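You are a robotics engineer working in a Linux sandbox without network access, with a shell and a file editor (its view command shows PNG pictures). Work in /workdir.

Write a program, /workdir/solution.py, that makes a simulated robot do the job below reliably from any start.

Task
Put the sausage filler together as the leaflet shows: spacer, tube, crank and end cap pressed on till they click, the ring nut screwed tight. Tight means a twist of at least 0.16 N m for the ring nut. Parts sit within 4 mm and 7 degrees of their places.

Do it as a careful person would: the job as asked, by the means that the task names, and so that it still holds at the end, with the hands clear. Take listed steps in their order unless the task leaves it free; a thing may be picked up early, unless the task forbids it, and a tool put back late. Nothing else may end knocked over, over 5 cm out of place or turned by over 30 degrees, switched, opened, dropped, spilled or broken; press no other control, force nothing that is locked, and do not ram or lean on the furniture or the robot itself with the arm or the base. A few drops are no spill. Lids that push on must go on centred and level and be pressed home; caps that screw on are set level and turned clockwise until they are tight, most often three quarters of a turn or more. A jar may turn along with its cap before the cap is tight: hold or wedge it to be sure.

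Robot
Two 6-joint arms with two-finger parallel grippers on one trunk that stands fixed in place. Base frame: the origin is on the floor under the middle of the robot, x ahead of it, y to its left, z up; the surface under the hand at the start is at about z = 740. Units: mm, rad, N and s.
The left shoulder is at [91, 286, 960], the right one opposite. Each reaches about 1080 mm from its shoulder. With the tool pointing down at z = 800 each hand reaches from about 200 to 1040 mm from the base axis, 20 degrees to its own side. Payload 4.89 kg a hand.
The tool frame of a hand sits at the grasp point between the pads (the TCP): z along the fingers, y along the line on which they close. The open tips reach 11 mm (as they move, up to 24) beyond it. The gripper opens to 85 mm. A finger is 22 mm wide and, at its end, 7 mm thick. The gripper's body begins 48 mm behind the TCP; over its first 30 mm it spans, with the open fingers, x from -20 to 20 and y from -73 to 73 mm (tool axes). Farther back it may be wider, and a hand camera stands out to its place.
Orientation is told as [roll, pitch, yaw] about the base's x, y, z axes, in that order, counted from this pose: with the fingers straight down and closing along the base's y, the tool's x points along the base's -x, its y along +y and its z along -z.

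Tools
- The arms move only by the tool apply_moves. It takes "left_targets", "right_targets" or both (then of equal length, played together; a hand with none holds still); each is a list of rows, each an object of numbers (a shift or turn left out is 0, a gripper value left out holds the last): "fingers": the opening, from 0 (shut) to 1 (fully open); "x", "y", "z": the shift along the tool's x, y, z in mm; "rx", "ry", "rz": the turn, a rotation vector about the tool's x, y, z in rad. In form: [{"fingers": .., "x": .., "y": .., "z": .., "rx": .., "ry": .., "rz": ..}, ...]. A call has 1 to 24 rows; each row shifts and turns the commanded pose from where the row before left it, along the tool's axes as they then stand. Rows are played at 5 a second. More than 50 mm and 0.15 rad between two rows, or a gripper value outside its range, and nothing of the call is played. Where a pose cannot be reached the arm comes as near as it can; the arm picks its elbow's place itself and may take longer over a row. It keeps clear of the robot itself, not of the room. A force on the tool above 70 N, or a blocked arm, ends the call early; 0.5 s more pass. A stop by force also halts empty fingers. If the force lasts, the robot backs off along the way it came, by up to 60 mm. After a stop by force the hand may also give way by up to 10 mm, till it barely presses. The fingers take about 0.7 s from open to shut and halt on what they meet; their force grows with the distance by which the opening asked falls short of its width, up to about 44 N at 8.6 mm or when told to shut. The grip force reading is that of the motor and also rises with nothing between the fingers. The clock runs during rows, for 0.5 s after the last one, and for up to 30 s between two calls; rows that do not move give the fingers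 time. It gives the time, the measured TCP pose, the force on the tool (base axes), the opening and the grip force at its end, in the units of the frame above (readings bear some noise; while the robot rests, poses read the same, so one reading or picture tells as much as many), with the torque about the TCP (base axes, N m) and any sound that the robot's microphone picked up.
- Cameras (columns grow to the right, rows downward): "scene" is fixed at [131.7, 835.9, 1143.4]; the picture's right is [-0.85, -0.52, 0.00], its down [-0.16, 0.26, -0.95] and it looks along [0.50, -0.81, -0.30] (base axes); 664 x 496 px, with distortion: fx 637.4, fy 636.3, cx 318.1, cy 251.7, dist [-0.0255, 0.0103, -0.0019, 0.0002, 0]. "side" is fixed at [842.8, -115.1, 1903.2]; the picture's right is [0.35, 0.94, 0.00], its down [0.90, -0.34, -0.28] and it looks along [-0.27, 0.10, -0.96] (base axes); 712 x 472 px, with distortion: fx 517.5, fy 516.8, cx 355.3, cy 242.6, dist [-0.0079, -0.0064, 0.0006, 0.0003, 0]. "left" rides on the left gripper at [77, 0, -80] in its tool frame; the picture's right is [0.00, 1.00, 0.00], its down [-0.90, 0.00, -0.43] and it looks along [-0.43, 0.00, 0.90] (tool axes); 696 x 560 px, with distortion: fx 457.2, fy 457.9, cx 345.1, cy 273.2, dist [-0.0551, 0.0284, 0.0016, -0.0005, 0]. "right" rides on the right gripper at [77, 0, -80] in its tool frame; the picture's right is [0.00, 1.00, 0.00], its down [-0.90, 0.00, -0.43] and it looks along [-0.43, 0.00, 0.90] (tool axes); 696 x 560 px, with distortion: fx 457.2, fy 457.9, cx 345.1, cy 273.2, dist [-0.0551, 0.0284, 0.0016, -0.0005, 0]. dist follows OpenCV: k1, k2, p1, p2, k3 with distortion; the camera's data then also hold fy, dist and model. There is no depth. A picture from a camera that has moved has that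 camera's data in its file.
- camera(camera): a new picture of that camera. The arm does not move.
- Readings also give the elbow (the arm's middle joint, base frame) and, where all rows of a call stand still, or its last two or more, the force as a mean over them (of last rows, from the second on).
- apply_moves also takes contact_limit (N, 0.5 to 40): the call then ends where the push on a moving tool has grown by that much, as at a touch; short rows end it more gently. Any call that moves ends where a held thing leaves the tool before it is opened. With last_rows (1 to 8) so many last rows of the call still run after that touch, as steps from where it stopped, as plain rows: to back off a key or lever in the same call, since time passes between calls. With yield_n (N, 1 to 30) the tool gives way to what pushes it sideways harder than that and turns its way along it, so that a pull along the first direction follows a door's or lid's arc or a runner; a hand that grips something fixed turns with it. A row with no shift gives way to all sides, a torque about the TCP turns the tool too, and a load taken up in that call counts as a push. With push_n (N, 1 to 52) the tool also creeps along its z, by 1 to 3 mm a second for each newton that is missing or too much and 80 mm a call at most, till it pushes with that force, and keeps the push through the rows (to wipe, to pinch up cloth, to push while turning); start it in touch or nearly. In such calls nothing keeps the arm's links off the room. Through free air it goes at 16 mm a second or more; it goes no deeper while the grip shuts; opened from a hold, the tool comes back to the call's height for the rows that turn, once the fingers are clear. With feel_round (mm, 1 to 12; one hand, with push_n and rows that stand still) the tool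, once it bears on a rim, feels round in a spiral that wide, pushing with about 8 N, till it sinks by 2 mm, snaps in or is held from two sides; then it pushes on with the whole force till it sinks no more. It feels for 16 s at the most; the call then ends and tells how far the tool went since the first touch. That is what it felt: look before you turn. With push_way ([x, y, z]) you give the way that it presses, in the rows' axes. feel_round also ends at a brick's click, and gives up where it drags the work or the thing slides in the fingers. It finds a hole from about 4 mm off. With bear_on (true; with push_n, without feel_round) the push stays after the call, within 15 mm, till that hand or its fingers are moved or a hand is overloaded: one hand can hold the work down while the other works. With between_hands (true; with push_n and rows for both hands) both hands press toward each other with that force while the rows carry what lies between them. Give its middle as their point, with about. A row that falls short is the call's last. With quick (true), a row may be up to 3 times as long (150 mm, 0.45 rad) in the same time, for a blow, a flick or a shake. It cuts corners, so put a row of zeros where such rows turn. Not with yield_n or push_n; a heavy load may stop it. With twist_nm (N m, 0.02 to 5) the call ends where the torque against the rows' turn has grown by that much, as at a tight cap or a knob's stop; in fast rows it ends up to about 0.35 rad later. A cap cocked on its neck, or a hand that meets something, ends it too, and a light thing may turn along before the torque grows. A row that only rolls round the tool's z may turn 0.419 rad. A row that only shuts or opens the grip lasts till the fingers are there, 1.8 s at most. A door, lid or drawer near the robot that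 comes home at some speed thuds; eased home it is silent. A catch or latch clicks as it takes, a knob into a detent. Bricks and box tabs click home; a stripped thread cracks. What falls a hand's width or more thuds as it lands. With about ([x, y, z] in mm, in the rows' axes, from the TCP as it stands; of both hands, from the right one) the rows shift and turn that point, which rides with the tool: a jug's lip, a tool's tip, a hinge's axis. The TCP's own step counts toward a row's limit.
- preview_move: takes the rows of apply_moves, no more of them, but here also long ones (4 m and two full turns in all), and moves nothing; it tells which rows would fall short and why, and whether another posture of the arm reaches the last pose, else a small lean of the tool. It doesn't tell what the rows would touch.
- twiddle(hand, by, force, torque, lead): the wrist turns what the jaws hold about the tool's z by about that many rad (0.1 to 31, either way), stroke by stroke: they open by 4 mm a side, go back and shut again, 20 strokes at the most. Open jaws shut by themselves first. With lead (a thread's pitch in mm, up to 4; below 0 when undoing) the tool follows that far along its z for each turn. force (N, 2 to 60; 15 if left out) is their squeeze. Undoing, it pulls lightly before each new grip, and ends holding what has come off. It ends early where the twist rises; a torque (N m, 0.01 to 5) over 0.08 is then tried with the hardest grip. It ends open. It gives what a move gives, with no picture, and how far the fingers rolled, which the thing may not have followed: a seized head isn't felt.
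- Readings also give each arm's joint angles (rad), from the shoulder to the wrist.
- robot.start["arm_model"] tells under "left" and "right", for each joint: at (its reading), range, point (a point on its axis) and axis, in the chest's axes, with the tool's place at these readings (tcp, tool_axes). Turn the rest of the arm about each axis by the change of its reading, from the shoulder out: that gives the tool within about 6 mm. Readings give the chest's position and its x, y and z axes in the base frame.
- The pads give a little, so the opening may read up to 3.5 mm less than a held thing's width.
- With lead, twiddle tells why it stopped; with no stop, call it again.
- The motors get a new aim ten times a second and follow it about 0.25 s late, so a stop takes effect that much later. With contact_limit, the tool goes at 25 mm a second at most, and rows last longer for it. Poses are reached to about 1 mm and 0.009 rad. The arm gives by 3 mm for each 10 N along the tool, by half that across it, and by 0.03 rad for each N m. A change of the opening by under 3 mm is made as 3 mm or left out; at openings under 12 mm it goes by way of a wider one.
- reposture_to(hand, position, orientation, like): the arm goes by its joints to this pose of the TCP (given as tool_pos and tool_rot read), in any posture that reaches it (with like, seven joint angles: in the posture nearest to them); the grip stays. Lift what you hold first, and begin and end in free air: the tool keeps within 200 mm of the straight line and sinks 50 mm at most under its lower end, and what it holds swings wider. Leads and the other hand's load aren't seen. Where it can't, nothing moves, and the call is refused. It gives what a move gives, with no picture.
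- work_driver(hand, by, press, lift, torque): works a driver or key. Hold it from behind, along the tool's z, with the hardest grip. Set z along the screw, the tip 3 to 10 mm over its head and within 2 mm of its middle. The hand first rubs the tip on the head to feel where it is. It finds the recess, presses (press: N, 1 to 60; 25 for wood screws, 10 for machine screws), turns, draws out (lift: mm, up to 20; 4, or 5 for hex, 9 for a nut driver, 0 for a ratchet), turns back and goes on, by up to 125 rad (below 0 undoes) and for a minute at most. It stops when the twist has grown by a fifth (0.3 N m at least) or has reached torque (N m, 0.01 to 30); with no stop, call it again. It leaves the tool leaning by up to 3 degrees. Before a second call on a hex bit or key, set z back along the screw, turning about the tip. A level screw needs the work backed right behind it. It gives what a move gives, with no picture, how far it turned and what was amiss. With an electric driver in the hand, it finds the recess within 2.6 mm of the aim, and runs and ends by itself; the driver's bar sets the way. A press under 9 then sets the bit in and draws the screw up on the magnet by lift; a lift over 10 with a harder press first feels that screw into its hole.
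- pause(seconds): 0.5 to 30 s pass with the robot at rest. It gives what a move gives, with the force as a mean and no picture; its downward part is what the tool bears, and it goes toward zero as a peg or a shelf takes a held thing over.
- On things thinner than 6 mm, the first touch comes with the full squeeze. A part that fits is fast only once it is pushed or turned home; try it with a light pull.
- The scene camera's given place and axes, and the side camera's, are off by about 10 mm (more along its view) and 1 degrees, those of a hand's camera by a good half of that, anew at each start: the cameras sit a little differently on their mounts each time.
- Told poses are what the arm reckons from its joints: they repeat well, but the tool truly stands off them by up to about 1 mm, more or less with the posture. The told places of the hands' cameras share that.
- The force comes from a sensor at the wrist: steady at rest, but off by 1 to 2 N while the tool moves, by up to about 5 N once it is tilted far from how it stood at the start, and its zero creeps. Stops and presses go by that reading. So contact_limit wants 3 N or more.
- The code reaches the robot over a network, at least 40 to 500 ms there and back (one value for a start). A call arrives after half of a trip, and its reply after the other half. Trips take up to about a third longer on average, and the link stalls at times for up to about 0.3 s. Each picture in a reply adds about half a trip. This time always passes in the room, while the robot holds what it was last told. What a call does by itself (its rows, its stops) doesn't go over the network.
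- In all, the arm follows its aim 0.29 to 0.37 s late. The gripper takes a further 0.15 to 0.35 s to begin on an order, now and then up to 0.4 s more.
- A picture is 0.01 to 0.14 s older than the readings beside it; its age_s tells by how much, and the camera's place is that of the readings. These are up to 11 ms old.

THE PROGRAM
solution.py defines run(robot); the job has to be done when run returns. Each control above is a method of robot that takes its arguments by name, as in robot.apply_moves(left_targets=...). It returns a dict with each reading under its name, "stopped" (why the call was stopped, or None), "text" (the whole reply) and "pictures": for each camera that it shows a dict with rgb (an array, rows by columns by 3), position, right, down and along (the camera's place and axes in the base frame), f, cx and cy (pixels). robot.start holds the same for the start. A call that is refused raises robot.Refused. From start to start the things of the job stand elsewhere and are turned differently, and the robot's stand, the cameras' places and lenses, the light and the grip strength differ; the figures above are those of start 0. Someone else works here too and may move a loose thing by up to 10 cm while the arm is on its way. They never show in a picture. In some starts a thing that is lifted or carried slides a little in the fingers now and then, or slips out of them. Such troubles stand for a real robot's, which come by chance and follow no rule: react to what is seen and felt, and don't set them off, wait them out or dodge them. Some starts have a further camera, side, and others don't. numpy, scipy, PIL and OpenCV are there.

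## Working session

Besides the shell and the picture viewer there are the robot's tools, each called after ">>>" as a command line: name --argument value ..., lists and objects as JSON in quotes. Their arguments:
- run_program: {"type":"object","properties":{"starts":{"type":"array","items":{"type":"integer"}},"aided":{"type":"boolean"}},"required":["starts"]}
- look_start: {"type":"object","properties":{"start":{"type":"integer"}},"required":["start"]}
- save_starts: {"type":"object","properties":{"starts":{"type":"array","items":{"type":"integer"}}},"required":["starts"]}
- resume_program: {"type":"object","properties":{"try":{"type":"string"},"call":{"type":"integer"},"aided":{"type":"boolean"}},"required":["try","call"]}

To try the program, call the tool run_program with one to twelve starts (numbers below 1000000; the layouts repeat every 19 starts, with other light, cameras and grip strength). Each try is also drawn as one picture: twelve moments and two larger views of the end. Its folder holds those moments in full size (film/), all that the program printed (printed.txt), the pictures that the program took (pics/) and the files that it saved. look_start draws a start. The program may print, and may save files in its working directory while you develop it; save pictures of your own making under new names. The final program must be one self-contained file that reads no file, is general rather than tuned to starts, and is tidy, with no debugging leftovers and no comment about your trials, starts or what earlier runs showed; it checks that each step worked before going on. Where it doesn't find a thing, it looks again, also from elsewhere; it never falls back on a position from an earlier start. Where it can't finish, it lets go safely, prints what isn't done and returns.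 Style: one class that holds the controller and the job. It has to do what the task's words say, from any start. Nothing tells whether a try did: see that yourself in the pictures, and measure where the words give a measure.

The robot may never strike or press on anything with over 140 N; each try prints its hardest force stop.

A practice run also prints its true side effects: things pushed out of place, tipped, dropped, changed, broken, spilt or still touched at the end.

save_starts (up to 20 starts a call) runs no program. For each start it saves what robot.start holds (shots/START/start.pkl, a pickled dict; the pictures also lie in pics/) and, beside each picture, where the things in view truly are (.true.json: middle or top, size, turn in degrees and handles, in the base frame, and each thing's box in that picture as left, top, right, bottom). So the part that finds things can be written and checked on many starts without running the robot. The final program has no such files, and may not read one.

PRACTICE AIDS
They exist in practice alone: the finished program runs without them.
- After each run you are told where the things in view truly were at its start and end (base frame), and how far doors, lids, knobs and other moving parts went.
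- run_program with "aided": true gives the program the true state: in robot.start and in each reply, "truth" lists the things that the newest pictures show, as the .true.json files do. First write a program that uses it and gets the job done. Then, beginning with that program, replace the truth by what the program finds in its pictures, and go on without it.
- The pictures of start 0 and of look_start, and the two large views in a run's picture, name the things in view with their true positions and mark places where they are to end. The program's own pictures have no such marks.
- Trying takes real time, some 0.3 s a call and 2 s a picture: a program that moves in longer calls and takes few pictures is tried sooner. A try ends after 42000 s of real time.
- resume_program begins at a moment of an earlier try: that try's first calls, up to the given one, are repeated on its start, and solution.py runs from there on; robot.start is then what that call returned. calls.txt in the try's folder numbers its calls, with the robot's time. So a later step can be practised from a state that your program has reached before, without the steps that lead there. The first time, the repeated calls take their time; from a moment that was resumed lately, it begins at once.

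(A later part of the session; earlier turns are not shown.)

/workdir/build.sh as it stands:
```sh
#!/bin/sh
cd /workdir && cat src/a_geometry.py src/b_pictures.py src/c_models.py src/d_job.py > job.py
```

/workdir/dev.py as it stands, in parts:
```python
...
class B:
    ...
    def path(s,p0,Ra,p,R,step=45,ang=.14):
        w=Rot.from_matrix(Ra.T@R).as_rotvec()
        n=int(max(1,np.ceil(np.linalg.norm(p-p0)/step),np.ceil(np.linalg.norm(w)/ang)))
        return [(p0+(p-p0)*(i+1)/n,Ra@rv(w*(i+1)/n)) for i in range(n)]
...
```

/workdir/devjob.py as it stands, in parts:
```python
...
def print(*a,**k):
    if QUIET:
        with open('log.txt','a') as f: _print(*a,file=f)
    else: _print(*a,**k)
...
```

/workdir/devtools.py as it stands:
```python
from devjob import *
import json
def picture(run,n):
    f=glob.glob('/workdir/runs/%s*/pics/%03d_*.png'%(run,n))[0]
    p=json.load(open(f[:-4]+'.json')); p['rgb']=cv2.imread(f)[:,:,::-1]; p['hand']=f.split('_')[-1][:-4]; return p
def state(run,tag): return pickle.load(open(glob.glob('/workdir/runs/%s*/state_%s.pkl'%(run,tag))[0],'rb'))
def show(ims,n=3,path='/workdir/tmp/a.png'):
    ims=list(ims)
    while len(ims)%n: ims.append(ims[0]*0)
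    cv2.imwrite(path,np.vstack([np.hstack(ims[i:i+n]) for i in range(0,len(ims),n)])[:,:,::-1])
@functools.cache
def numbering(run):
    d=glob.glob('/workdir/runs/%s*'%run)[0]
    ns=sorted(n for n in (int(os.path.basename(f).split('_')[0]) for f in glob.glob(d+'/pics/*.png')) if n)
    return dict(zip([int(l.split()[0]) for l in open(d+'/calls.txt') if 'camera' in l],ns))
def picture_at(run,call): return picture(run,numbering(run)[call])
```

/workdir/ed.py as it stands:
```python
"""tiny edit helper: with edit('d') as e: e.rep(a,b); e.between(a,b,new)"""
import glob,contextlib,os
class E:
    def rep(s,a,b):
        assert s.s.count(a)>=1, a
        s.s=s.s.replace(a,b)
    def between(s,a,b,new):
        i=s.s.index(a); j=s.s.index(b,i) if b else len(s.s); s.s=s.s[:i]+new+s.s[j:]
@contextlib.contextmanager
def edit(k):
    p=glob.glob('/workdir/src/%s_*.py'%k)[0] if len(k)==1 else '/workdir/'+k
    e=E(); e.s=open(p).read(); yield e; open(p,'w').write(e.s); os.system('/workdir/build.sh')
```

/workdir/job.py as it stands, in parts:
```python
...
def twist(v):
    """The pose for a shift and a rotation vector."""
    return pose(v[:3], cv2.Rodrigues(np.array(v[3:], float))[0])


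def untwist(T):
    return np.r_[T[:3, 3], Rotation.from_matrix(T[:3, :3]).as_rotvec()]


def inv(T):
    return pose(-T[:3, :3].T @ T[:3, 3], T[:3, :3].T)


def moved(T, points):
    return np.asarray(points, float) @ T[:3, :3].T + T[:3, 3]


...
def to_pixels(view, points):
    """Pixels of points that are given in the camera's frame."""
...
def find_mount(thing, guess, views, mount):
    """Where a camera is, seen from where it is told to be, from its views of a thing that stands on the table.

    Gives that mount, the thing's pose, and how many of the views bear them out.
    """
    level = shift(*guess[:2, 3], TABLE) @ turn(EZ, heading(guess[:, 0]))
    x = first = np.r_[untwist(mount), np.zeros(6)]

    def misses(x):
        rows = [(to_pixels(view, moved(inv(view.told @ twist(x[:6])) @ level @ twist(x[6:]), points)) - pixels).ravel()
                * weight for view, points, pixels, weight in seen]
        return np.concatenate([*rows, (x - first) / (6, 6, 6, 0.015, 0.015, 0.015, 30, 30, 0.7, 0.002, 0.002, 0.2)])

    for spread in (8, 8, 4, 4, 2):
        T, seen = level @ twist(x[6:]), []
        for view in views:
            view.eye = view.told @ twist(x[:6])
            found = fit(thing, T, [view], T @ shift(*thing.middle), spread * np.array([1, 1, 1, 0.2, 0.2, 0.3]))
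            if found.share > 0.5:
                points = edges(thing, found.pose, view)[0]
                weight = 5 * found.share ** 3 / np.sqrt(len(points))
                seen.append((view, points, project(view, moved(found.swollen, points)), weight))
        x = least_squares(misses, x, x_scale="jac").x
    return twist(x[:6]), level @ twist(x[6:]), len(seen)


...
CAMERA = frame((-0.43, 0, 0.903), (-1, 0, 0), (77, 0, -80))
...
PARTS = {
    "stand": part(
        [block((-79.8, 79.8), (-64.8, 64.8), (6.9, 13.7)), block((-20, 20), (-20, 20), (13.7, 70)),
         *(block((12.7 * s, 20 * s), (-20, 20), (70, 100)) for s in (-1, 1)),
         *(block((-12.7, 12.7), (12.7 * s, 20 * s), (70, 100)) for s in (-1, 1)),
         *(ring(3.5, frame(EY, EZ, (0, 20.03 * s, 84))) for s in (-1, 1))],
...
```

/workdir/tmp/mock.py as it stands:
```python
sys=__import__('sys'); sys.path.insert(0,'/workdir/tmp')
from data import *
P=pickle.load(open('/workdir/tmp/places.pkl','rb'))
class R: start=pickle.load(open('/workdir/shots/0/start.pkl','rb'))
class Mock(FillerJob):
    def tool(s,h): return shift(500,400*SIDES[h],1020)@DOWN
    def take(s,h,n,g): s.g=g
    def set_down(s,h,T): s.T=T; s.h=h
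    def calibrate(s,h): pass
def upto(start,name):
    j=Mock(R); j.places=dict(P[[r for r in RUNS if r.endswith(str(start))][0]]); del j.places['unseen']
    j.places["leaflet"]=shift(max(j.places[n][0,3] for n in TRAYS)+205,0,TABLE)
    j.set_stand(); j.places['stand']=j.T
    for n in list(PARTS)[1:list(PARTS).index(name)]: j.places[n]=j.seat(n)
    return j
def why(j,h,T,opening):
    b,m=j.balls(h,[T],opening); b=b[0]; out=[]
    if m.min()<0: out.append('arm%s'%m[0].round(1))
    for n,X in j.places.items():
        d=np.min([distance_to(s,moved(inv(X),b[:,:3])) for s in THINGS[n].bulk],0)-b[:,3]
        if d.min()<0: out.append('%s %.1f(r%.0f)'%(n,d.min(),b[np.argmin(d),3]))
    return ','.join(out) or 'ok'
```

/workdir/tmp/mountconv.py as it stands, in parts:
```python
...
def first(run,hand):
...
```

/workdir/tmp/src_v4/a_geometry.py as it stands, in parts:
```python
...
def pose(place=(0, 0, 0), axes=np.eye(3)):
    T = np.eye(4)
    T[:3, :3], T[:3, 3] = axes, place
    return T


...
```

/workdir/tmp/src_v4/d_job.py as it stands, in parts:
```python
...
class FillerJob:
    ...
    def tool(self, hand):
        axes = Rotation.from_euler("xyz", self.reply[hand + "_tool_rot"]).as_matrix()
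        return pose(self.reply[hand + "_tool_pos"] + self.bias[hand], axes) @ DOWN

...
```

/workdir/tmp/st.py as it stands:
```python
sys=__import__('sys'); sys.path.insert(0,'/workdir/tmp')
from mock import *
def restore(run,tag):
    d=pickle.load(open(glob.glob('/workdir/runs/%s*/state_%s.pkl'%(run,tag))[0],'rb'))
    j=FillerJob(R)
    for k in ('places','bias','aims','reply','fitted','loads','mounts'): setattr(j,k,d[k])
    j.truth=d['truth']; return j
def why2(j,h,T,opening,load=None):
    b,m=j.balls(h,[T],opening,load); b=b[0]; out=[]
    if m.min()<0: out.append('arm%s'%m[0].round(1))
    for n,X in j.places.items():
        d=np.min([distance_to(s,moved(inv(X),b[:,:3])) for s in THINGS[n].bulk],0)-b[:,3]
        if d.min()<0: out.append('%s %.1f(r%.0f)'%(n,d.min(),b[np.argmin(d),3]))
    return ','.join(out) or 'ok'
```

```bash
cd /workdir && ./py - <<'EOF'
from ed import *
with edit('b') as e:
    e.rep('''    x = first = np.r_[untwist(mount), np.zeros(6)]

    def misses(x):
        rows = [(to_pixels(view, moved(inv(view.told @ twist(x[:6])) @ level @ twist(x[6:]), points)) - pixels).ravel()
                * weight for view, points, pixels, weight in seen]
        return np.concatenate([*rows, (x - first) / (6, 6, 6,''','''    x = np.zeros(12)

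    def misses(x):
        fix, T = mount @ twist(x[:6]), level @ twist(x[6:])
        rows = [weight * (to_pixels(view, moved(inv(view.told @ fix) @ T, points)) - pixels).ravel()
                for view, points, pixels, weight in seen]
        return np.concatenate([*rows, x / (6, 6, 6,''')
    e.rep('view.eye = view.told @ twist(x[:6])','view.eye = view.told @ mount @ twist(x[:6])')
    e.rep('return twist(x[:6]), level','return mount @ twist(x[:6]), level')
EOF
sed -n 380,408p job.py; cat > tmp/mountconv2.py <<'EOF'
import sys; sys.path.insert(0,'/workdir/tmp')
from mountconv import *
for run in sys.argv[1:]:
  for hand in ('right','left'):
    try: views,G,C=first(run,hand)
    except IndexError: continue
    N=inv(C)@CAMERA@twist([1e-14,0,0,0,0,0])
    m,T,n=job.find_mount(PARTS['stand'],G,views,N)
    try: ref=untwist(state(run,'set_stand')['mounts'][hand])[:3].round(1)
    except IndexError: ref=None
    print(run[4:],hand[0],untwist(m)[:3].round(1),'ref',ref,T[:3,3].round(1),'%d/%d'%(n,len(views)),flush=True)
EOF
(./py tmp/mountconv2.py 066_start10{4,5,6,7,8,9} 066_start110 > tmp/m1.txt &) ; ./py tmp/mountconv2.py 065_start{99,1018,1008,102,103} 060_start9{3,4,5}; sleep 5; cat tmp/m1.txt
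```

```text
def find_mount(thing, guess, views, mount):
    """Where a camera is, seen from where it is told to be, from its views of a thing that stands on the table.

    Gives that mount, the thing's pose, and how many of the views bear them out.
    """
    level = shift(*guess[:2, 3], TABLE) @ turn(EZ, heading(guess[:, 0]))
    x = np.zeros(12)

    def misses(x):
        fix, T = mount @ twist(x[:6]), level @ twist(x[6:])
        rows = [weight * (to_pixels(view, moved(inv(view.told @ fix) @ T, points)) - pixels).ravel()
                for view, points, pixels, weight in seen]
        return np.concatenate([*rows, x / (6, 6, 6, 0.015, 0.015, 0.015, 30, 30, 0.7, 0.002, 0.002, 0.2)])

    for spread in (8, 8, 4, 4, 2):
        T, seen = level @ twist(x[6:]), []
        for view in views:
            view.eye = view.told @ mount @ twist(x[:6])
            found = fit(thing, T, [view], T @ shift(*thing.middle), spread * np.array([1, 1, 1, 0.2, 0.2, 0.3]))
            if found.share > 0.5:
                points = edges(thing, found.pose, view)[0]
                weight = 5 * found.share ** 3 / np.sqrt(len(points))
                seen.append((view, points, project(view, moved(found.swollen, points)), weight))
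        x = least_squares(misses, x, x_scale="jac").x
    return mount @ twist(x[:6]), level @ twist(x[6:]), len(seen)


def lettering(thing, T, line, views):
start99 r [ -2.1   0.2 -21. ] ref [ -1.5  -0.3 -20.7] [661.8  -2.  739.3] 6/6
start99 l [6.  1.3 1.2] ref [5.4 1.4 1.1] [661.9  -1.  739.6] 6/6
start1018 r [ -2.7  -2.4 -17.2] ref [ -3.6  -3.3 -17.6] [689.8  88.  739.9] 6/6
start1018 l [3.2 0.  6. ] ref [3.1 0.3 6.9] [688.5  88.  739.5] 6/6
start1008 r [  1.6   2.6 -22.6] ref [  2.3   3.  -22.6] [645.3 114.1 739.2] 6/6
start1008 l [ 3.8 -3.9 -7.5] ref [ 2.9 -4.5 -6.4] [644.7 112.9 739.5] 6/6
start102 r [  1.8   2.  -12.6] ref [  0.   -0.8 -11.9] [859.8  65.  740.5] 3/3
start102 l [ 1.3 -1.7 -3.4] ref [-0.1 -1.2 -2.4] [859.5  66.5 741. ] 6/6
start103 r [ 0.9  5.5 -4.7] ref [ 1.6  4.7 -4.3] [672.1 -71.9 739.8] 6/6
start103 l [  3.1  -0.6 -11.6] ref [  3.   -0.3 -12. ] [671.9 -73.3 739.7] 6/6
start93 r [-0.5 -1.8 -9.6] ref [ 0.1 -2.2 -9.2] [857.8  14.  739.6] 5/5
start93 l [ 3.7  1.2 -4.6] ref [ 3.9  0.9 -4.9] [857.5  13.8 739.6] 5/6
start94 r [ 1.6 -0.9  5.6] ref [ 1.1 -1.3  6.1] [800.5 -34.5 739.4] 6/6
start94 l [ 2.2  2.9 -7.7] ref [ 2.1  3.  -7. ] [800.7 -34.7 739.1] 6/6
start95 r [ 0.9  1.7 -5.6] ref [ 1.   1.4 -5.6] [588.8  46.2 739.1] 6/6
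start95 l [  0.2   1.4 -13. ] ref [  0.1   1.7 -12.2] [589.7  45.8 739.8] 6/6
start104 r [4.4 3.7 6.8] ref [0. 0. 0.] [722.5  41.4 739.9] 6/6
start104 l [-1.8 -1.7 -3.9] ref [-2.2 -0.7 -2.9] [721.6  41.9 739.8] 6/6
start105 r [ 7.6 -0.7  1.9] ref None [747.  111.9 739.3] 6/6
start106 r [ 1.  -6.6 -5.2] ref [-0.5 -7.5 -4.6] [690.4  88.5 740.2] 6/6
start106 l [ 1.  -4.4 -9.6] ref [-0. -0. -0.] [689.8  87.8 739.5] 6/6
start107 r [-2.8 -3.4  8.2] ref [-3.4 -3.4  9.1] [658.5 -23.  740.1] 6/6
start107 l [ -3.8  -4.4 -11.4] ref [-1.9 -4.8 -9.5] [659.4 -22.6 739.5] 6/6
start108 r [0.5 3.3 1.5] ref [-0.   3.1  1.9] [550.7 -39.1 739.6] 6/6
start108 l [ 0.8  1.7 -1. ] ref [ 0.7  1.8 -0.8] [550.2 -38.4 739.7] 6/6
start109 r [ 2.9  1.7 11.2] ref [3.4 3.  8.2] [766.3   3.9 739.5] 6/6
start109 l [-2.2  1.3 -8.3] ref [-2.9  3.  -5.1] [765.7   4.2 739.7] 6/6
start110 r [-7.5  2.8  2. ] ref None [650.1  34.  739.5] 6/6
```

```bash
cd /workdir; cp src/*.py tmp/src_v4/; awk 'length>120' job.py; cat solution.py
```

```text
import sys; sys.path.insert(0,'/workdir')
from devjob import *
def run(robot): Dev(robot).run()
```

>>> run_program --starts '[104,105,106,110,111,112,113,114]' --aided true

```text
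start 104: the program ran to its end; ended at 1052 s after 466 calls; force stops 0; side effects: none; picture: runs/067_start104/film.png
truly, at the start (base frame, mm): filler stand middle [722.0, 42.0, 790.0], turned 10.0 degrees; filler barrel middle [797.0, -249.0, 807.0], turned -89.0 degrees; lock pin middle [616.0, 238.0, 763.0], turned -90.0 degrees; feed auger middle [814.0, 288.0, 767.0], turned 0.0 degrees; thrust collar middle [718.0, -303.0, 749.0], turned 111.0 degrees; feed hopper middle [802.0, -373.0, 768.0], turned -90.0 degrees; meat pusher middle [691.0, -411.0, 789.0], turned 136.0 degrees; star spacer middle [733.0, 329.0, 752.0], turned 154.0 degrees; sausage tube middle [741.0, 482.0, 756.0], turned 63.0 degrees; ring nut middle [580.0, 349.0, 759.0], turned -170.0 degrees; hand crank middle [652.0, -315.0, 756.0], turned 30.0 degrees; end cap middle [772.0, -472.0, 749.0], turned -14.0 degrees; green tray middle [709.0, 297.0, 754.0], turned -90.0 degrees; orange tray middle [707.0, -305.0, 755.0], turned -90.0 degrees
truly, at the end (base frame, mm): filler stand middle [660.0, 0.0, 790.0], turned -90.0 degrees; filler barrel middle [661.0, -5.0, 875.0], turned -89.0 degrees; lock pin middle [653.0, -1.0, 823.0], turned -90.0 degrees; feed auger middle [661.0, -20.0, 867.0], turned 0.0 degrees; thrust collar middle [661.0, -55.0, 866.0], turned 0.0 degrees; feed hopper middle [660.0, -9.0, 944.0], turned -45.0 degrees; meat pusher middle [661.0, -9.0, 943.0], turned 156.0 degrees; star spacer middle [661.0, 42.0, 868.0], turned 180.0 degrees; sausage tube middle [661.0, 80.0, 868.0], turned 180.0 degrees; ring nut middle [661.0, 42.0, 868.0], turned 0.0 degrees; hand crank middle [661.0, -91.0, 831.0], turned 178.0 degrees; end cap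 middle [661.0, -84.0, 867.0], turned 180.0 degrees; green tray middle [709.0, 297.0, 754.0], turned -90.0 degrees; orange tray middle [707.0, -305.0, 755.0], turned -90.0 degrees
The filler is put together.

start 105: the program ran to its end; ended at 1534 s after 638 calls; force stops 0; side effects: none; picture: runs/067_start105/film.png
truly, at the start (base frame, mm): filler stand middle [748.0, 111.0, 790.0], turned -134.0 degrees; filler barrel middle [843.0, -140.0, 807.0], turned -91.0 degrees; lock pin middle [668.0, 377.0, 763.0], turned -92.0 degrees; feed auger middle [867.0, 422.0, 767.0], turned -2.0 degrees; thrust collar middle [776.0, -119.0, 749.0], turned 143.0 degrees; feed hopper middle [854.0, -374.0, 764.0], turned 8.0 degrees; meat pusher middle [746.0, -380.0, 785.0], turned 117.0 degrees; star spacer middle [748.0, 549.0, 753.0], turned -48.0 degrees; sausage tube middle [793.0, 356.0, 761.0], turned -122.0 degrees; ring nut middle [657.0, 434.0, 759.0], turned 6.0 degrees; hand crank middle [599.0, -268.0, 756.0], turned -64.0 degrees; end cap middle [607.0, -142.0, 753.0], turned 40.0 degrees; orange tray middle [751.0, -193.0, 755.0], turned -92.0 degrees; green tray middle [763.0, 434.0, 754.0], turned -92.0 degrees
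truly, at the end (base frame, mm): filler stand middle [661.0, 57.0, 790.0], turned -90.0 degrees; filler barrel middle [661.0, 53.0, 875.0], turned -88.0 degrees; lock pin middle [653.0, 57.0, 823.0], turned -91.0 degrees; feed auger middle [662.0, 38.0, 867.0], turned 0.0 degrees; thrust collar middle [662.0, 2.0, 866.0], turned 0.0 degrees; feed hopper middle [661.0, 49.0, 944.0], turned 12.0 degrees; meat pusher middle [662.0, 49.0, 943.0], turned 140.0 degrees; star spacer middle [661.0, 100.0, 868.0], turned -1.0 degrees; sausage tube middle [661.0, 138.0, 868.0], turned 180.0 degrees; ring nut middle [661.0, 100.0, 868.0], turned 180.0 degrees; hand crank middle [663.0, -33.0, 831.0], turned 0.0 degrees; end cap middle [662.0, -26.0, 867.0], turned 180.0 degrees; green tray middle [763.0, 435.0, 754.0], turned -92.0 degrees; orange tray middle [751.0, -189.0, 755.0], turned -93.0 degrees
Trouble: the stand has slipped out of the fingers.
Trouble: the stand is not as it should be.
Trouble: the barrel does not go on.
Trouble: the tube is not where it was.
Trouble: the crank has slipped out of the fingers.
The filler is put together.

start 106: the program ran to its end; ended at 1412 s after 558 calls; force stops 0; side effects: sf nut is still touched; picture: runs/067_start106/film.png
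truly, at the start (base frame, mm): filler stand middle [690.0, 88.0, 790.0], turned 110.0 degrees; filler barrel middle [797.0, -149.0, 807.0], turned -89.0 degrees; lock pin middle [610.0, 324.0, 763.0], turned -85.0 degrees; feed auger middle [802.0, 394.0, 767.0], turned 5.0 degrees; thrust collar middle [562.0, -290.0, 749.0], turned -141.0 degrees; feed hopper middle [726.0, -269.0, 768.0], turned 163.0 degrees; meat pusher middle [613.0, -355.0, 785.0], turned 145.0 degrees; star spacer middle [722.0, 430.0, 752.0], turned -27.0 degrees; sausage tube middle [729.0, 334.0, 761.0], turned -98.0 degrees; ring nut middle [620.0, 417.0, 759.0], turned -60.0 degrees; hand crank middle [592.0, -111.0, 756.0], turned -178.0 degrees; end cap middle [578.0, -241.0, 753.0], turned 88.0 degrees; green tray middle [697.0, 393.0, 754.0], turned -85.0 degrees; orange tray middle [707.0, -205.0, 755.0], turned -90.0 degrees
truly, at the end (base frame, mm): filler stand middle [664.0, 49.0, 790.0], turned -92.0 degrees; filler barrel middle [664.0, 46.0, 875.0], turned -92.0 degrees; lock pin middle [656.0, 50.0, 823.0], turned -94.0 degrees; feed auger middle [663.0, 31.0, 867.0], turned -3.0 degrees; thrust collar middle [562.0, -290.0, 749.0], turned -140.0 degrees; feed hopper middle [726.0, -269.0, 768.0], turned 163.0 degrees; meat pusher middle [613.0, -355.0, 785.0], turned 145.0 degrees; star spacer middle [666.0, 92.0, 868.0], turned 178.0 degrees; sausage tube middle [667.0, 131.0, 868.0], turned 178.0 degrees; ring nut middle [616.0, 147.0, 881.0], turned 94.0 degrees; hand crank middle [592.0, -111.0, 756.0], turned -178.0 degrees; end cap middle [578.0, -241.0, 753.0], turned 88.0 degrees; green tray middle [697.0, 393.0, 754.0], turned -85.0 degrees; orange tray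 middle [707.0, -205.0, 755.0], turned -90.0 degrees; sausage filler leaflet middle [1040.0, 147.0, 873.0], turned -88.0 degrees
Trouble: the tube is not where it was.
Trouble: the ring nut has slipped out of the fingers.
Trouble: the ring nut is not where it was.
Trouble: the ring nut is nowhere to be seen.
Trouble: the ring nut is not where it was.
Trouble: the left hand has no free way to the barrel.
Trouble: the left hand has no free way to the barrel.
Trouble: the left hand has no free way.
Trouble: the left hand has no free way.
Trouble: the left hand has no free way.
Trouble: the left hand has no free way.
Trouble: the left hand has no free way.
Trouble: the left hand has no free way.
Trouble: the left hand has no free way.
Trouble: the left hand has no free way.
Trouble: the left hand has no free way.
Trouble: the left hand has no free way.
Trouble: the left hand has no free way.
Trouble: the left hand has no free way.
Trouble: the left hand has no free way.
Trouble: the left hand has no free way.
Trouble: the left hand has no free way.
Trouble: the left hand has no free way.
Trouble: the left hand has no free way.
Trouble: the left hand has no free way.
Not done: ring nut, thrust collar, crank, end cap, hopper, pusher.

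start 110: the program ran to its end; ended at 1081 s after 495 calls; force stops 0; side effects: none; picture: runs/067_start110/film.png
truly, at the start (base frame, mm): filler stand middle [651.0, 33.0, 790.0], turned -78.0 degrees; filler barrel middle [782.0, -188.0, 807.0], turned -88.0 degrees; lock pin middle [599.0, 332.0, 763.0], turned -93.0 degrees; feed auger middle [799.0, 372.0, 767.0], turned -3.0 degrees; thrust collar middle [635.0, -403.0, 745.0], turned 5.0 degrees; feed hopper middle [789.0, -312.0, 768.0], turned -89.0 degrees; meat pusher middle [581.0, -293.0, 789.0], turned -14.0 degrees; star spacer middle [772.0, 488.0, 752.0], turned -12.0 degrees; sausage tube middle [711.0, 337.0, 761.0], turned -111.0 degrees; ring nut middle [608.0, 419.0, 759.0], turned 168.0 degrees; hand crank middle [603.0, -168.0, 756.0], turned -165.0 degrees; end cap middle [587.0, -428.0, 749.0], turned 173.0 degrees; orange tray middle [693.0, -245.0, 755.0], turned -89.0 degrees; green tray middle [696.0, 387.0, 754.0], turned -93.0 degrees
truly, at the end (base frame, mm): filler stand middle [659.0, 5.0, 790.0], turned -90.0 degrees; filler barrel middle [660.0, 0.0, 875.0], turned -88.0 degrees; lock pin middle [652.0, 4.0, 823.0], turned -92.0 degrees; feed auger middle [660.0, -15.0, 867.0], turned 0.0 degrees; thrust collar middle [660.0, -50.0, 866.0], turned -180.0 degrees; feed hopper middle [660.0, -3.0, 944.0], turned -76.0 degrees; meat pusher middle [660.0, -4.0, 943.0], turned 12.0 degrees; star spacer middle [659.0, 47.0, 868.0], turned -179.0 degrees; sausage tube middle [659.0, 85.0, 868.0], turned -180.0 degrees; ring nut middle [659.0, 47.0, 868.0], turned 0.0 degrees; hand crank middle [662.0, -86.0, 831.0], turned 0.0 degrees; end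 cap middle [660.0, -79.0, 867.0], turned 0.0 degrees; green tray middle [695.0, 388.0, 754.0], turned -93.0 degrees; orange tray middle [693.0, -245.0, 755.0], turned -89.0 degrees
Trouble: the tube is not where it was.
The filler is put together.

start 111: the program ran to its end; ended at 1031 s after 488 calls; force stops 0; side effects: none; picture: runs/067_start111/film.png
truly, at the start (base frame, mm): filler stand middle [669.0, -19.0, 790.0], turned -9.0 degrees; filler barrel middle [773.0, -274.0, 807.0], turned -88.0 degrees; lock pin middle [617.0, 180.0, 763.0], turned -91.0 degrees; feed auger middle [815.0, 227.0, 767.0], turned -1.0 degrees; thrust collar middle [616.0, -349.0, 749.0], turned -78.0 degrees; feed hopper middle [740.0, -538.0, 764.0], turned -91.0 degrees; meat pusher middle [594.0, -446.0, 789.0], turned 87.0 degrees; star spacer middle [698.0, 428.0, 748.0], turned 35.0 degrees; sausage tube middle [757.0, 234.0, 761.0], turned -88.0 degrees; ring nut middle [658.0, 294.0, 759.0], turned -82.0 degrees; hand crank middle [550.0, -278.0, 756.0], turned -76.0 degrees; end cap middle [718.0, -313.0, 753.0], turned 142.0 degrees; green tray middle [711.0, 238.0, 754.0], turned -91.0 degrees; orange tray middle [684.0, -332.0, 755.0], turned -89.0 degrees
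truly, at the end (base frame, mm): filler stand middle [661.0, -12.0, 790.0], turned -91.0 degrees; filler barrel middle [661.0, -17.0, 875.0], turned -87.0 degrees; lock pin middle [652.0, -13.0, 823.0], turned -91.0 degrees; feed auger middle [661.0, -31.0, 867.0], turned -1.0 degrees; thrust collar middle [661.0, -67.0, 866.0], turned 1.0 degrees; feed hopper middle [661.0, -21.0, 944.0], turned -51.0 degrees; meat pusher middle [661.0, -21.0, 943.0], turned 136.0 degrees; star spacer middle [662.0, 30.0, 868.0], turned 179.0 degrees; sausage tube middle [662.0, 68.0, 868.0], turned -1.0 degrees; ring nut middle [662.0, 30.0, 868.0], turned -1.0 degrees; hand crank middle [667.0, -103.0, 832.0], turned 0.0 degrees; end cap middle [660.0, -95.0, 867.0], turned -1.0 degrees; orange tray middle [684.0, -332.0, 755.0], turned -89.0 degrees; green tray middle [709.0, 238.0, 754.0], turned -91.0 degrees
Trouble: the tube is not where it was.
The filler is put together.

start 112: the program ran to its end; ended at 1200 s after 496 calls; force stops 0; side effects: none; picture: runs/067_start112/film.png
truly, at the start (base frame, mm): filler stand middle [857.0, 13.0, 790.0], turned -13.0 degrees; filler barrel middle [936.0, -235.0, 807.0], turned -94.0 degrees; lock pin middle [768.0, 245.0, 763.0], turned -88.0 degrees; feed auger middle [964.0, 302.0, 767.0], turned 2.0 degrees; thrust collar middle [779.0, -212.0, 749.0], turned -100.0 degrees; feed hopper middle [923.0, -487.0, 764.0], turned -101.0 degrees; meat pusher middle [707.0, -288.0, 789.0], turned -38.0 degrees; star spacer middle [827.0, 404.0, 752.0], turned -89.0 degrees; sausage tube middle [851.0, 301.0, 761.0], turned -82.0 degrees; ring nut middle [729.0, 312.0, 759.0], turned -135.0 degrees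; hand crank middle [841.0, -296.0, 756.0], turned 128.0 degrees; end cap middle [690.0, -375.0, 753.0], turned -61.0 degrees; green tray middle [859.0, 308.0, 754.0], turned -88.0 degrees
truly, at the end (base frame, mm): filler stand middle [732.0, -1.0, 790.0], turned -90.0 degrees; filler barrel middle [732.0, -5.0, 875.0], turned -90.0 degrees; lock pin middle [724.0, -1.0, 823.0], turned -90.0 degrees; feed auger middle [732.0, -20.0, 867.0], turned 0.0 degrees; thrust collar middle [732.0, -56.0, 866.0], turned 178.0 degrees; feed hopper middle [732.0, -9.0, 944.0], turned -67.0 degrees; meat pusher middle [732.0, -9.0, 943.0], turned -54.0 degrees; star spacer middle [733.0, 41.0, 868.0], turned 0.0 degrees; sausage tube middle [733.0, 79.0, 868.0], turned 180.0 degrees; ring nut middle [733.0, 42.0, 868.0], turned 0.0 degrees; hand crank middle [731.0, -92.0, 831.0], turned -177.0 degrees; end cap middle [732.0, -84.0, 867.0], turned 0.0 degrees
The filler is put together.

start 113: the program ran to its end; ended at 1195 s after 522 calls; force stops 0; side effects: none; picture: runs/067_start113/film.png
truly, at the start (base frame, mm): filler stand middle [801.0, -34.0, 790.0], turned -4.0 degrees; filler barrel middle [890.0, -329.0, 807.0], turned -89.0 degrees; lock pin middle [711.0, 127.0, 763.0], turned -90.0 degrees; feed auger middle [909.0, 177.0, 767.0], turned 0.0 degrees; thrust collar middle [720.0, -384.0, 749.0], turned -73.0 degrees; feed hopper middle [915.0, -582.0, 764.0], turned 112.0 degrees; meat pusher middle [691.0, -475.0, 789.0], turned -135.0 degrees; star spacer middle [830.0, 273.0, 752.0], turned -63.0 degrees; sausage tube middle [811.0, 175.0, 761.0], turned 62.0 degrees; ring nut middle [676.0, 213.0, 759.0], turned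 -82.0 degrees; hand crank middle [718.0, -592.0, 752.0], turned 6.0 degrees; end cap middle [657.0, -337.0, 753.0], turned -90.0 degrees; green tray middle [805.0, 187.0, 754.0], turned -90.0 degrees
truly, at the end (base frame, mm): filler stand middle [681.0, -65.0, 790.0], turned -90.0 degrees; filler barrel middle [682.0, -69.0, 875.0], turned -88.0 degrees; lock pin middle [674.0, -65.0, 823.0], turned -89.0 degrees; feed auger middle [682.0, -84.0, 867.0], turned 0.0 degrees; thrust collar middle [682.0, -120.0, 866.0], turned 179.0 degrees; feed hopper middle [683.0, -73.0, 944.0], turned 157.0 degrees; meat pusher middle [683.0, -74.0, 943.0], turned -103.0 degrees; star spacer middle [682.0, -22.0, 868.0], turned 0.0 degrees; sausage tube middle [682.0, 16.0, 868.0], turned 180.0 degrees; ring nut middle [682.0, -22.0, 868.0], turned 0.0 degrees; hand crank middle [682.0, -155.0, 831.0], turned 1.0 degrees; end cap middle [682.0, -148.0, 867.0], turned 0.0 degrees; orange tray middle [780.0, -371.0, 755.0], turned -85.0 degrees
Trouble: the thrust collar is not where it was.
Trouble: the end cap is not where it was.
The filler is put together.

start 114: the program ran to its end; ended at 1030 s after 472 calls; force stops 0; side effects: none; picture: runs/067_start114/film.png
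truly, at the start (base frame, mm): filler stand middle [590.0, 46.0, 790.0], turned 91.0 degrees; filler barrel middle [745.0, -235.0, 807.0], turned -86.0 degrees; lock pin middle [549.0, 225.0, 763.0], turned -89.0 degrees; feed auger middle [745.0, 280.0, 767.0], turned 1.0 degrees; thrust collar middle [644.0, -367.0, 749.0], turned -90.0 degrees; feed hopper middle [653.0, -490.0, 764.0], turned -87.0 degrees; meat pusher middle [554.0, -220.0, 789.0], turned -106.0 degrees; star spacer middle [680.0, 475.0, 748.0], turned -104.0 degrees; sausage tube middle [638.0, 261.0, 761.0], turned -138.0 degrees; ring nut middle [553.0, 385.0, 759.0], turned 109.0 degrees; hand crank middle [640.0, -211.0, 756.0], turned 166.0 degrees; end cap middle [527.0, -381.0, 753.0], turned 144.0 degrees; green tray middle [641.0, 287.0, 754.0], turned -89.0 degrees; orange tray middle [658.0, -295.0, 755.0], turned -87.0 degrees; napkin middle [874.0, 576.0, 765.0], its own corners [[912.0, 621.0, 741.0], [751.0, 593.0, 748.0], [905.0, 506.0, 776.0], [996.0, 531.0, 742.0]], 21% lying open
truly, at the end (base frame, mm): filler stand middle [660.0, 1.0, 790.0], turned -90.0 degrees; filler barrel middle [660.0, -4.0, 875.0], turned -88.0 degrees; lock pin middle [652.0, 0.0, 823.0], turned -91.0 degrees; feed auger middle [661.0, -18.0, 867.0], turned 0.0 degrees; thrust collar middle [660.0, -54.0, 866.0], turned 0.0 degrees; feed hopper middle [660.0, -8.0, 944.0], turned -76.0 degrees; meat pusher middle [661.0, -9.0, 943.0], turned -85.0 degrees; star spacer middle [660.0, 43.0, 868.0], turned 0.0 degrees; sausage tube middle [660.0, 81.0, 868.0], turned 180.0 degrees; ring nut middle [660.0, 43.0, 868.0], turned 0.0 degrees; hand crank middle [661.0, -90.0, 831.0], turned 1.0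 degrees; end cap middle [660.0, -82.0, 867.0], turned 180.0 degrees; green tray middle [640.0, 287.0, 754.0], turned -89.0 degrees; orange tray middle [658.0, -295.0, 755.0], turned -87.0 degrees
The filler is put together.
```

```bash
cd /workdir; awk '/saved tube/{f=1} f' runs/067_start106/log.txt | grep -v "^  fit" | cut -c1-200 | uniq | head -75
```

```text
== saved tube call 252 t 583.4
#252 t583 PUT_ON ring nut
#253 t588 FETCH ring nut
#253 t588 TAKE left ring nut
  width 58.4
#263 t611 OFFER ring nut
#269 t626 SLIDE ring nut
  #271 t629.2 l 24 {'contact_limit': 6} [657.6, 176.3, 876.7] F [-0.5, -0.4, 0.4] T [0.06, -0.04, 0.04] w 38.4 stopped in row 8 (left hand): the held thing left the tool {'heard': 'thud'}
!! Trouble: the ring nut has slipped out of the fingers.
#272 t631 FIND ring nut
#272 t631 SURVEY left
#282 t647 FIND_TUMBLED ring nut left
  spot2 ring nut 0.63(876,677,770 t90) 0.63(876,677,770 t90) 0.62(876,678,770 t90) 0.61(876,678,770 t90) 0.61(878,681,770 t90) 6s
  spot3 ring nut 0.44(914,701,772 t120) 0.43(913,701,773 t120) 0.43(913,701,773 t120) 0.35(864,699,770 t90) 0.35(864,699,770 t90) 5s
  spot4 ring nut 0.43(904,632,773 t77) 0.42(904,632,774 t77) 0.39(885,680,774 t63) 0.37(903,632,773 t79) 0.35(898,644,774 t60) 4s
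  spot5 ring nut 0.41(937,590,774 t105) 0.38(938,590,774 t105) 0.38(937,589,773 t104) 0.34(927,619,773 t60) 0.34(936,589,774 t104) 4s
#306 t714 SURVEY left
#316 t735 FIND_TUMBLED ring nut left
  spot6 ring nut 0.56(904,600,770 t90) 0.55(904,600,770 t90) 0.55(904,600,770 t90) 0.55(905,601,770 t90) 0.54(905,601,770 t90) 5s
  spot7 ring nut 0.40(895,641,774 t59) 0.39(896,641,775 t59) 0.39(896,640,776 t61) 0.39(895,640,775 t60) 0.39(937,637,773 t119) 4s
  spot8 ring nut 0.40(794,-141,778 t131) 0.38(794,-141,778 t131) 0.37(794,-144,778 t131) 0.34(775,-101,780 t105) 0.34(761,-142,772 t45) 4s
#330 t776 SURVEY right
#341 t801 FIND_TUMBLED ring nut right
  spot9 ring nut 0.56(507,-258,770 t90) 0.56(507,-258,770 t90) 0.55(506,-259,770 t90) 0.50(508,-260,770 t90) 0.49(798,-146,759 t7) 7s
  spot10 ring nut 0.46(485,-225,770 t90) 0.46(485,-225,770 t90) 0.45(485,-225,770 t90) 0.45(485,-259,770 t90) 0.45(485,-259,770 t90) 6s
  spot11 ring nut 0.42(788,-144,774 t90) 0.41(788,-144,774 t90) 0.41(788,-144,774 t90) 0.40(788,-144,774 t90) 0.39(788,-143,774 t90) 5s
  spot12 ring nut 0.51(846,-275,773 t68) 0.47(846,-288,773 t67) 0.40(845,-286,773 t117) 0.38(846,-273,773 t65) 0.38(841,-277,774 t62) 4s
  found ring nut [ 846.18 -274.75  773.43] z [ 0.93 -0.02  0.38]
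  truth ring nut [626.0, 122.0, 772.0] yaw 94.0 tilt 0 [757.0, 787.0]
#365 t864 PUT_ON ring nut
#366 t873 FETCH ring nut
#366 t873 LAY_ANEW ring nut
#366 t873 TAKE right ring nut
!! Trouble: the ring nut is not where it was.
#368 t879 FIND ring nut
#368 t879 SURVEY left
#379 t900 FIND_TUMBLED ring nut left
  spot13 ring nut 0.57(899,646,773 t117) 0.54(900,644,773 t115) 0.53(899,643,773 t115) 0.52(901,645,773 t114) 0.51(883,634,775 t109) 5s
  spot14 ring nut 0.44(903,632,773 t77) 0.42(904,633,773 t77) 0.42(903,633,773 t77) 0.40(941,680,777 t56) 0.38(938,683,773 t120) 4s
  spot15 ring nut 0.33(814,-143,779 t109) 0.33(815,-143,779 t109) 0.32(814,-142,778 t107) 0.31(815,-142,778 t108) 0.29(791,-142,759 t5) 4s
  spot16 ring nut 0.36(892,641,773 t105) 0.36(893,641,772 t105) 0.34(892,640,772 t106) 0.34(863,700,770 t90) 0.34(863,700,770 t90) 4s
#401 t966 SURVEY left
#411 t987 FIND_TUMBLED ring nut left
  spot17 ring nut 0.59(883,633,778 t110) 0.59(883,634,776 t110) 0.57(883,633,778 t110) 0.51(896,588,770 t90) 0.51(896,588,770 t90) 5s
  spot18 ring nut 0.44(905,633,774 t77) 0.43(905,633,774 t78) 0.41(905,633,775 t77) 0.40(895,643,773 t58) 0.37(912,634,770 t90) 4s
  spot19 ring nut 0.32(816,-143,779 t110) 0.31(815,-142,778 t107) 0.30(814,-144,780 t109) 0.29(815,-141,779 t107) 0.28(792,-142,756 t1) 4s
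  spot20 ring nut 0.35(916,608,773 t75) 0.34(917,608,773 t75) 0.34(931,605,770 t90) 0.34(931,605,770 t90) 0.34(916,610,773 t74) 4s
#433 t1052 SURVEY right
#444 t1074 FIND_TUMBLED ring nut right
  spot21 ring nut 0.54(640,134,756 t3) 0.54(640,134,756 t2) 0.54(640,134,756 t2) 0.54(640,134,756 t3) 0.54(639,134,756 t3) 5s
  spot22 ring nut 0.37(634,121,763 t10) 0.37(634,121,763 t10) 0.37(634,121,763 t10) 0.35(635,121,762 t12) 0.35(638,122,757 t3) 6s
  spot23 ring nut 0.28(804,-140,769 t33) 0.28(794,-141,774 t77) 0.25(804,-138,770 t36) 0.25(792,-151,764 t16) 0.25(775,-148,782 t74) 6s
  spot24 ring nut 0.38(894,-580,774 t63) 0.37(894,-576,774 t63) 0.37(894,-575,774 t63) 0.27(883,-564,770 t90) 0.27(883,-564,770 t90) 6s
!! Trouble: the ring nut is nowhere to be seen.
#468 t1141 FIND ring nut
#468 t1141 SURVEY left
#479 t1164 FIND_TUMBLED ring nut left
  spot25 ring nut 0.60(880,656,770 t90) 0.60(880,656,770 t90) 0.60(878,656,770 t90) 0.59(879,656,770 t90) 0.59(879,656,770 t90) 6s
  spot26 ring nut 0.40(902,630,773 t76) 0.40(901,630,773 t76) 0.40(902,631,773 t76) 0.38(903,631,773 t78) 0.36(896,643,773 t61) 5s
  spot27 ring nut 0.41(905,637,772 t105) 0.40(906,635,772 t104) 0.38(907,637,773 t103) 0.37(927,622,772 t105) 0.36(938,591,772 t106) 4s
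  spot28 ring nut 0.50(905,236,777 t121) 0.50(905,234,777 t121) 0.50(906,234,775 t121) 0.49(905,233,777 t121) 0.49(911,172,772 t121) 4s
  found ring nut [899.67 207.68 775.57] z [0.95 0.   0.32]
  truth ring nut [626.0, 122.0, 772.0] yaw 94.0 tilt 0 [757.0, 787.0]
#503 t1232 PUT_ON ring nut
#503 t1232 FETCH ring nut
#503 t1232 LAY_ANEW ring nut
#503 t1232 TAKE left ring nut
!! Trouble: the ring nut is not where it was.
#505 t1245 FIND ring nut
#505 t1245 SURVEY left
#515 t1263 FIND_TUMBLED ring nut left
  spot29 ring nut 0.58(905,601,770 t90) 0.57(905,601,770 t90) 0.56(906,601,770 t90) 0.55(904,600,770 t90) 0.55(904,600,770 t90) 5s
  spot30 ring nut 0.44(903,634,772 t105) 0.44(902,631,774 t105) 0.44(903,634,772 t105) 0.39(892,642,776 t61) 0.38(909,630,778 t107) 5s
  spot31 ring nut 0.43(750,-144,772 t47) 0.43(751,-143,772 t47) 0.39(753,-144,772 t48) 0.37(751,-143,772 t47) 0.34(773,-101,779 t105) 5s
#529 t1306 SURVEY left
```

View /workdir/runs/067_start106/film.png

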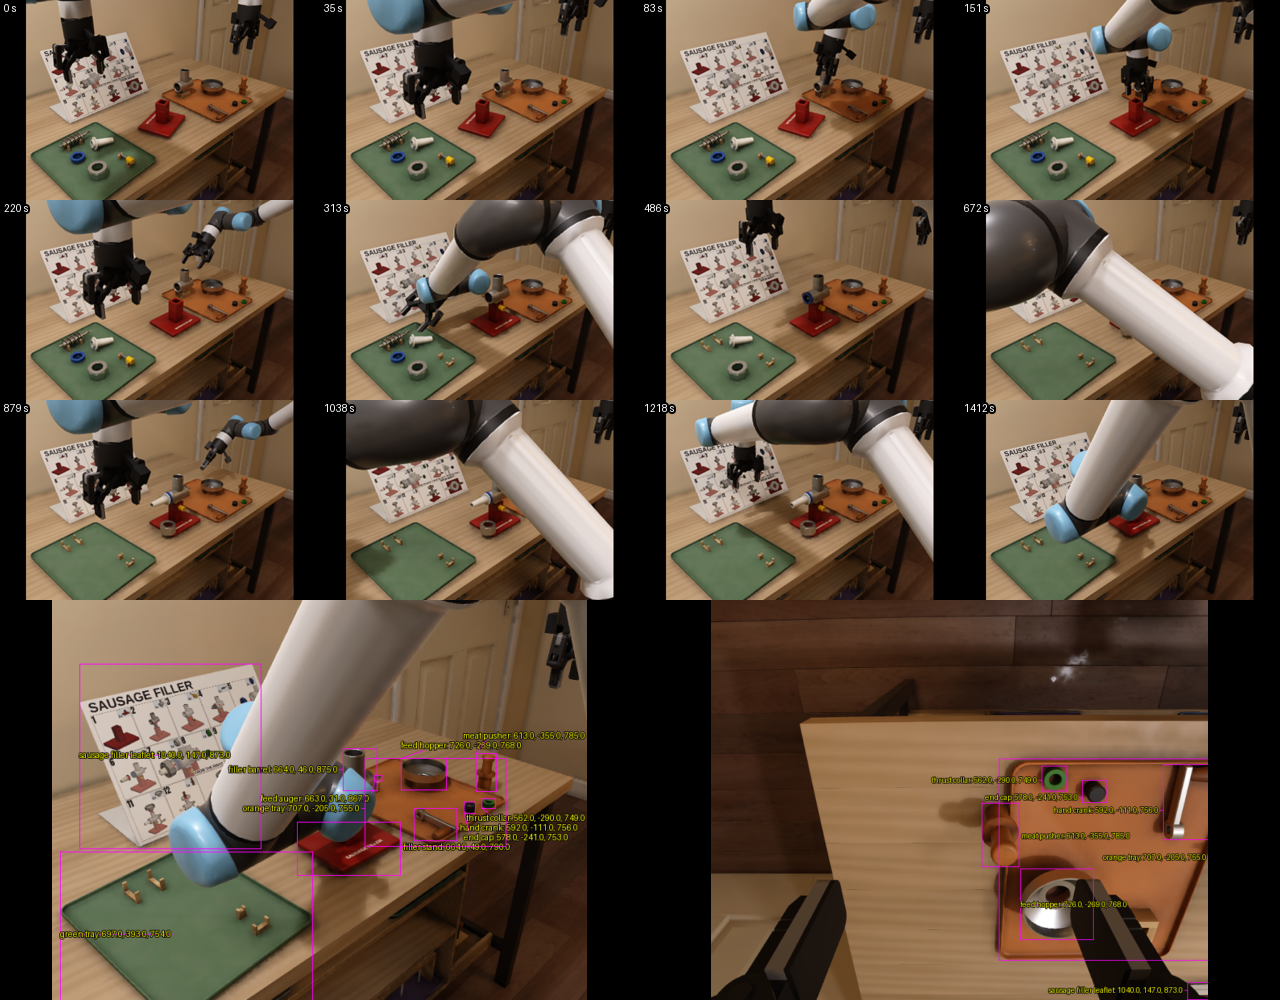

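```bash
cd /workdir && awk '/^#529 /{f=1} f' runs/067_start106/log.txt | cut -c1-200 | grep -v "fit.* tray" | uniq | head -50; ./py - <<'EOF'
import sys; sys.path.insert(0,'/workdir/tmp')
from st import *
j=restore('067_start106','ring nut')
l=j.loads['left']; print('tool',j.tool('left')[:3],'\nload',l.pose[:3,3],'home',l.home[:3,3],l.home[:3,2])
print(why2(j,'left',j.tool('left'),58,l)); print(j.places['barrel'][:3,3], j.truth['barrel']['centre'])
EOF
```

```text
#529 t1306 SURVEY left
#539 t1329 FIND_TUMBLED ring nut left
  spot32 ring nut 0.75(626,121,771 t4) 0.73(626,120,771 t5) 0.71(626,120,770 t8) 0.59(627,117,769 t16) 0.54(903,599,770 t90) 6s
  spot33 ring nut 0.77(626,121,771 t2) 0.73(626,121,772 t2) 0.72(626,121,771 t2) 0.62(627,119,768 t6) 0.44(630,115,768 t27) 5s
  fit240 ring nut share 0.77 d [ 0.21  0.61 -0.05] [ 3.24 -2.71  0.13] mid [626.19 121.24 770.91] swell -0.008 0.2s
  found ring nut [626.24 121.12 770.59] z [-0.02  0.03  1.  ]
  truth ring nut [626.0, 122.0, 772.0] yaw 94.0 tilt 0 [757.0, 787.0]
#547 t1350 PUT_ON ring nut
#547 t1350 FETCH ring nut
#547 t1350 TAKE left ring nut
  fit241 ring nut share 0.74 d [ 0.7   1.91 -0.64] [ 2.48 -0.25  0.11] mid [626.94 123.03 769.96] swell -0.003 0.2s
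  fit242 ring nut share 0.70 d [-1.16 -1.44  1.58] [-1.5   0.09 -0.07] mid [625.78 121.58 771.53] swell -0.005 0.2s
  width 58.4
#556 t1376 OFFER ring nut
!! Trouble: the left hand has no free way to the barrel.
  #557 t1392.4 l 12 {'contact_limit': 15} [620.4, 139.0, 846.6] F [-3.8, 11.1, -2.4] T [-0.19, 0.05, 0.55] w 58.4 stopped in row 8 (left hand): CONTACT 
#557 t1392 PUT_ON ring nut
#557 t1392 OFFER ring nut
!! Trouble: the left hand has no free way to the barrel.
== saved ring nut call 557 t 1392.4
#557 t1392 SET_DOWN left
!! Trouble: the left hand has no free way.
#558 t1412 SET_DOWN left
!! Trouble: the left hand has no free way.
#558 t1412 SET_DOWN left
!! Trouble: the left hand has no free way.
#558 t1412 SET_DOWN left
!! Trouble: the left hand has no free way.
#558 t1412 SET_DOWN left
!! Trouble: the left hand has no free way.
#558 t1412 SET_DOWN left
!! Trouble: the left hand has no free way.
== saved put_back call 558 t 1411.8
#558 t1412 SET_DOWN left
!! Trouble: the left hand has no free way.
#558 t1412 SET_DOWN left
!! Trouble: the left hand has no free way.
#558 t1412 SET_DOWN left
!! Trouble: the left hand has no free way.
#558 t1412 SET_DOWN left
!! Trouble: the left hand has no free way.
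#558 t1412 SET_DOWN left
!! Trouble: the left hand has no free way.
#558 t1412 SET_DOWN left
!! Trouble: the left hand has no free way.
#558 t1412 SET_DOWN left
!! Trouble: the left hand has no free way.
#558 t1412 SET_DOWN left
!! Trouble: the left hand has no free way.
#558 t1412 SET_DOWN leftTraceback (most recent call last):
  File "<stdin>", line 3, in <module>
  File "/workdir/tmp/st.py", line 4, in restore
    d=pickle.load(open(glob.glob('/workdir/runs/%s*/state_%s.pkl'%(run,tag))[0],'rb'))
                       ~~~~~~~~~~~~~~~~~~~~~~~~~~~~~~~~~~~~~~~~~~~~~~~~~~~~~^^^
IndexError: list index out of range
```

```bash
cd /workdir && grep -n "found orange\|truth orange\|saved\|^!!\|LAY_ANEW" runs/067_start113/log.txt | cut -c1-130; cat tmp/spots.py
```

```text
11:  found orange tray [ 786.56 -386.86  755.25] z [0. 0. 1.]
12:  truth orange tray [800.0, -386.0, 755.0] yaw -90.0 tilt 0 [740.0, 770.0]
88:  found orange tray [ 800.04 -386.5   755.25] z [0. 0. 1.]
89:  truth orange tray [800.0, -386.0, 755.0] yaw -90.0 tilt 0 [740.0, 770.0]
161:== saved take_stock call 47 t 96.3
232:== saved set_stand call 87 t 199.5
274:== saved barrel call 107 t 247.0
292:== saved lock pin call 132 t 297.9
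311:== saved auger call 159 t 357.1
338:== saved spacer call 199 t 439.6
358:== saved tube call 233 t 509.5
382:== saved ring nut call 315 t 715.6
387:!! Trouble: the thrust collar is not where it was.
412:== saved thrust collar call 356 t 806.2
415:#356 t806 LAY_ANEW crank
448:== saved crank call 418 t 961.4
453:!! Trouble: the end cap is not where it was.
485:== saved end cap call 478 t 1097.1
501:== saved hopper call 500 t 1148.5
517:== saved pusher call 521 t 1190.7
518:== saved put_back call 521 t 1190.7
519:!! The filler is put together.
from devtools import *
import devjob; job.fit=devjob._fit
class R: start=pickle.load(open('/workdir/shots/0/start.pkl','rb'))
def spots(run): return pickle.load(open(glob.glob('/workdir/runs/%s*/spots.pkl'%run)[0],'rb'))
def view_of(run,r):
    return make_view(picture_at(run,r['n']),r['mount'],[(hand_shape(r['widths'][h]),r['tools'][h]) for h in SIDES])
def setup(run,i):
    s=spots(run)[i]; j=FillerJob(R); j.places=dict(s['places']); j.fitted=s['fitted']
    return j,s,[view_of(run,r) for r in s['recs']]
def crop(v,p,half=60,size=330):
    c=project(v,np.array([p],float))[0]; r=half*v.f[0]/length(v.eye[:3,3]-p); k=size/2/r
    return cv2.warpAffine(bright(v.image),np.array([[-k,0,size/2+k*c[0]],[0,-k,size/2+k*c[1]]]),(size,size),flags=cv2.INTER_CUBIC)
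```

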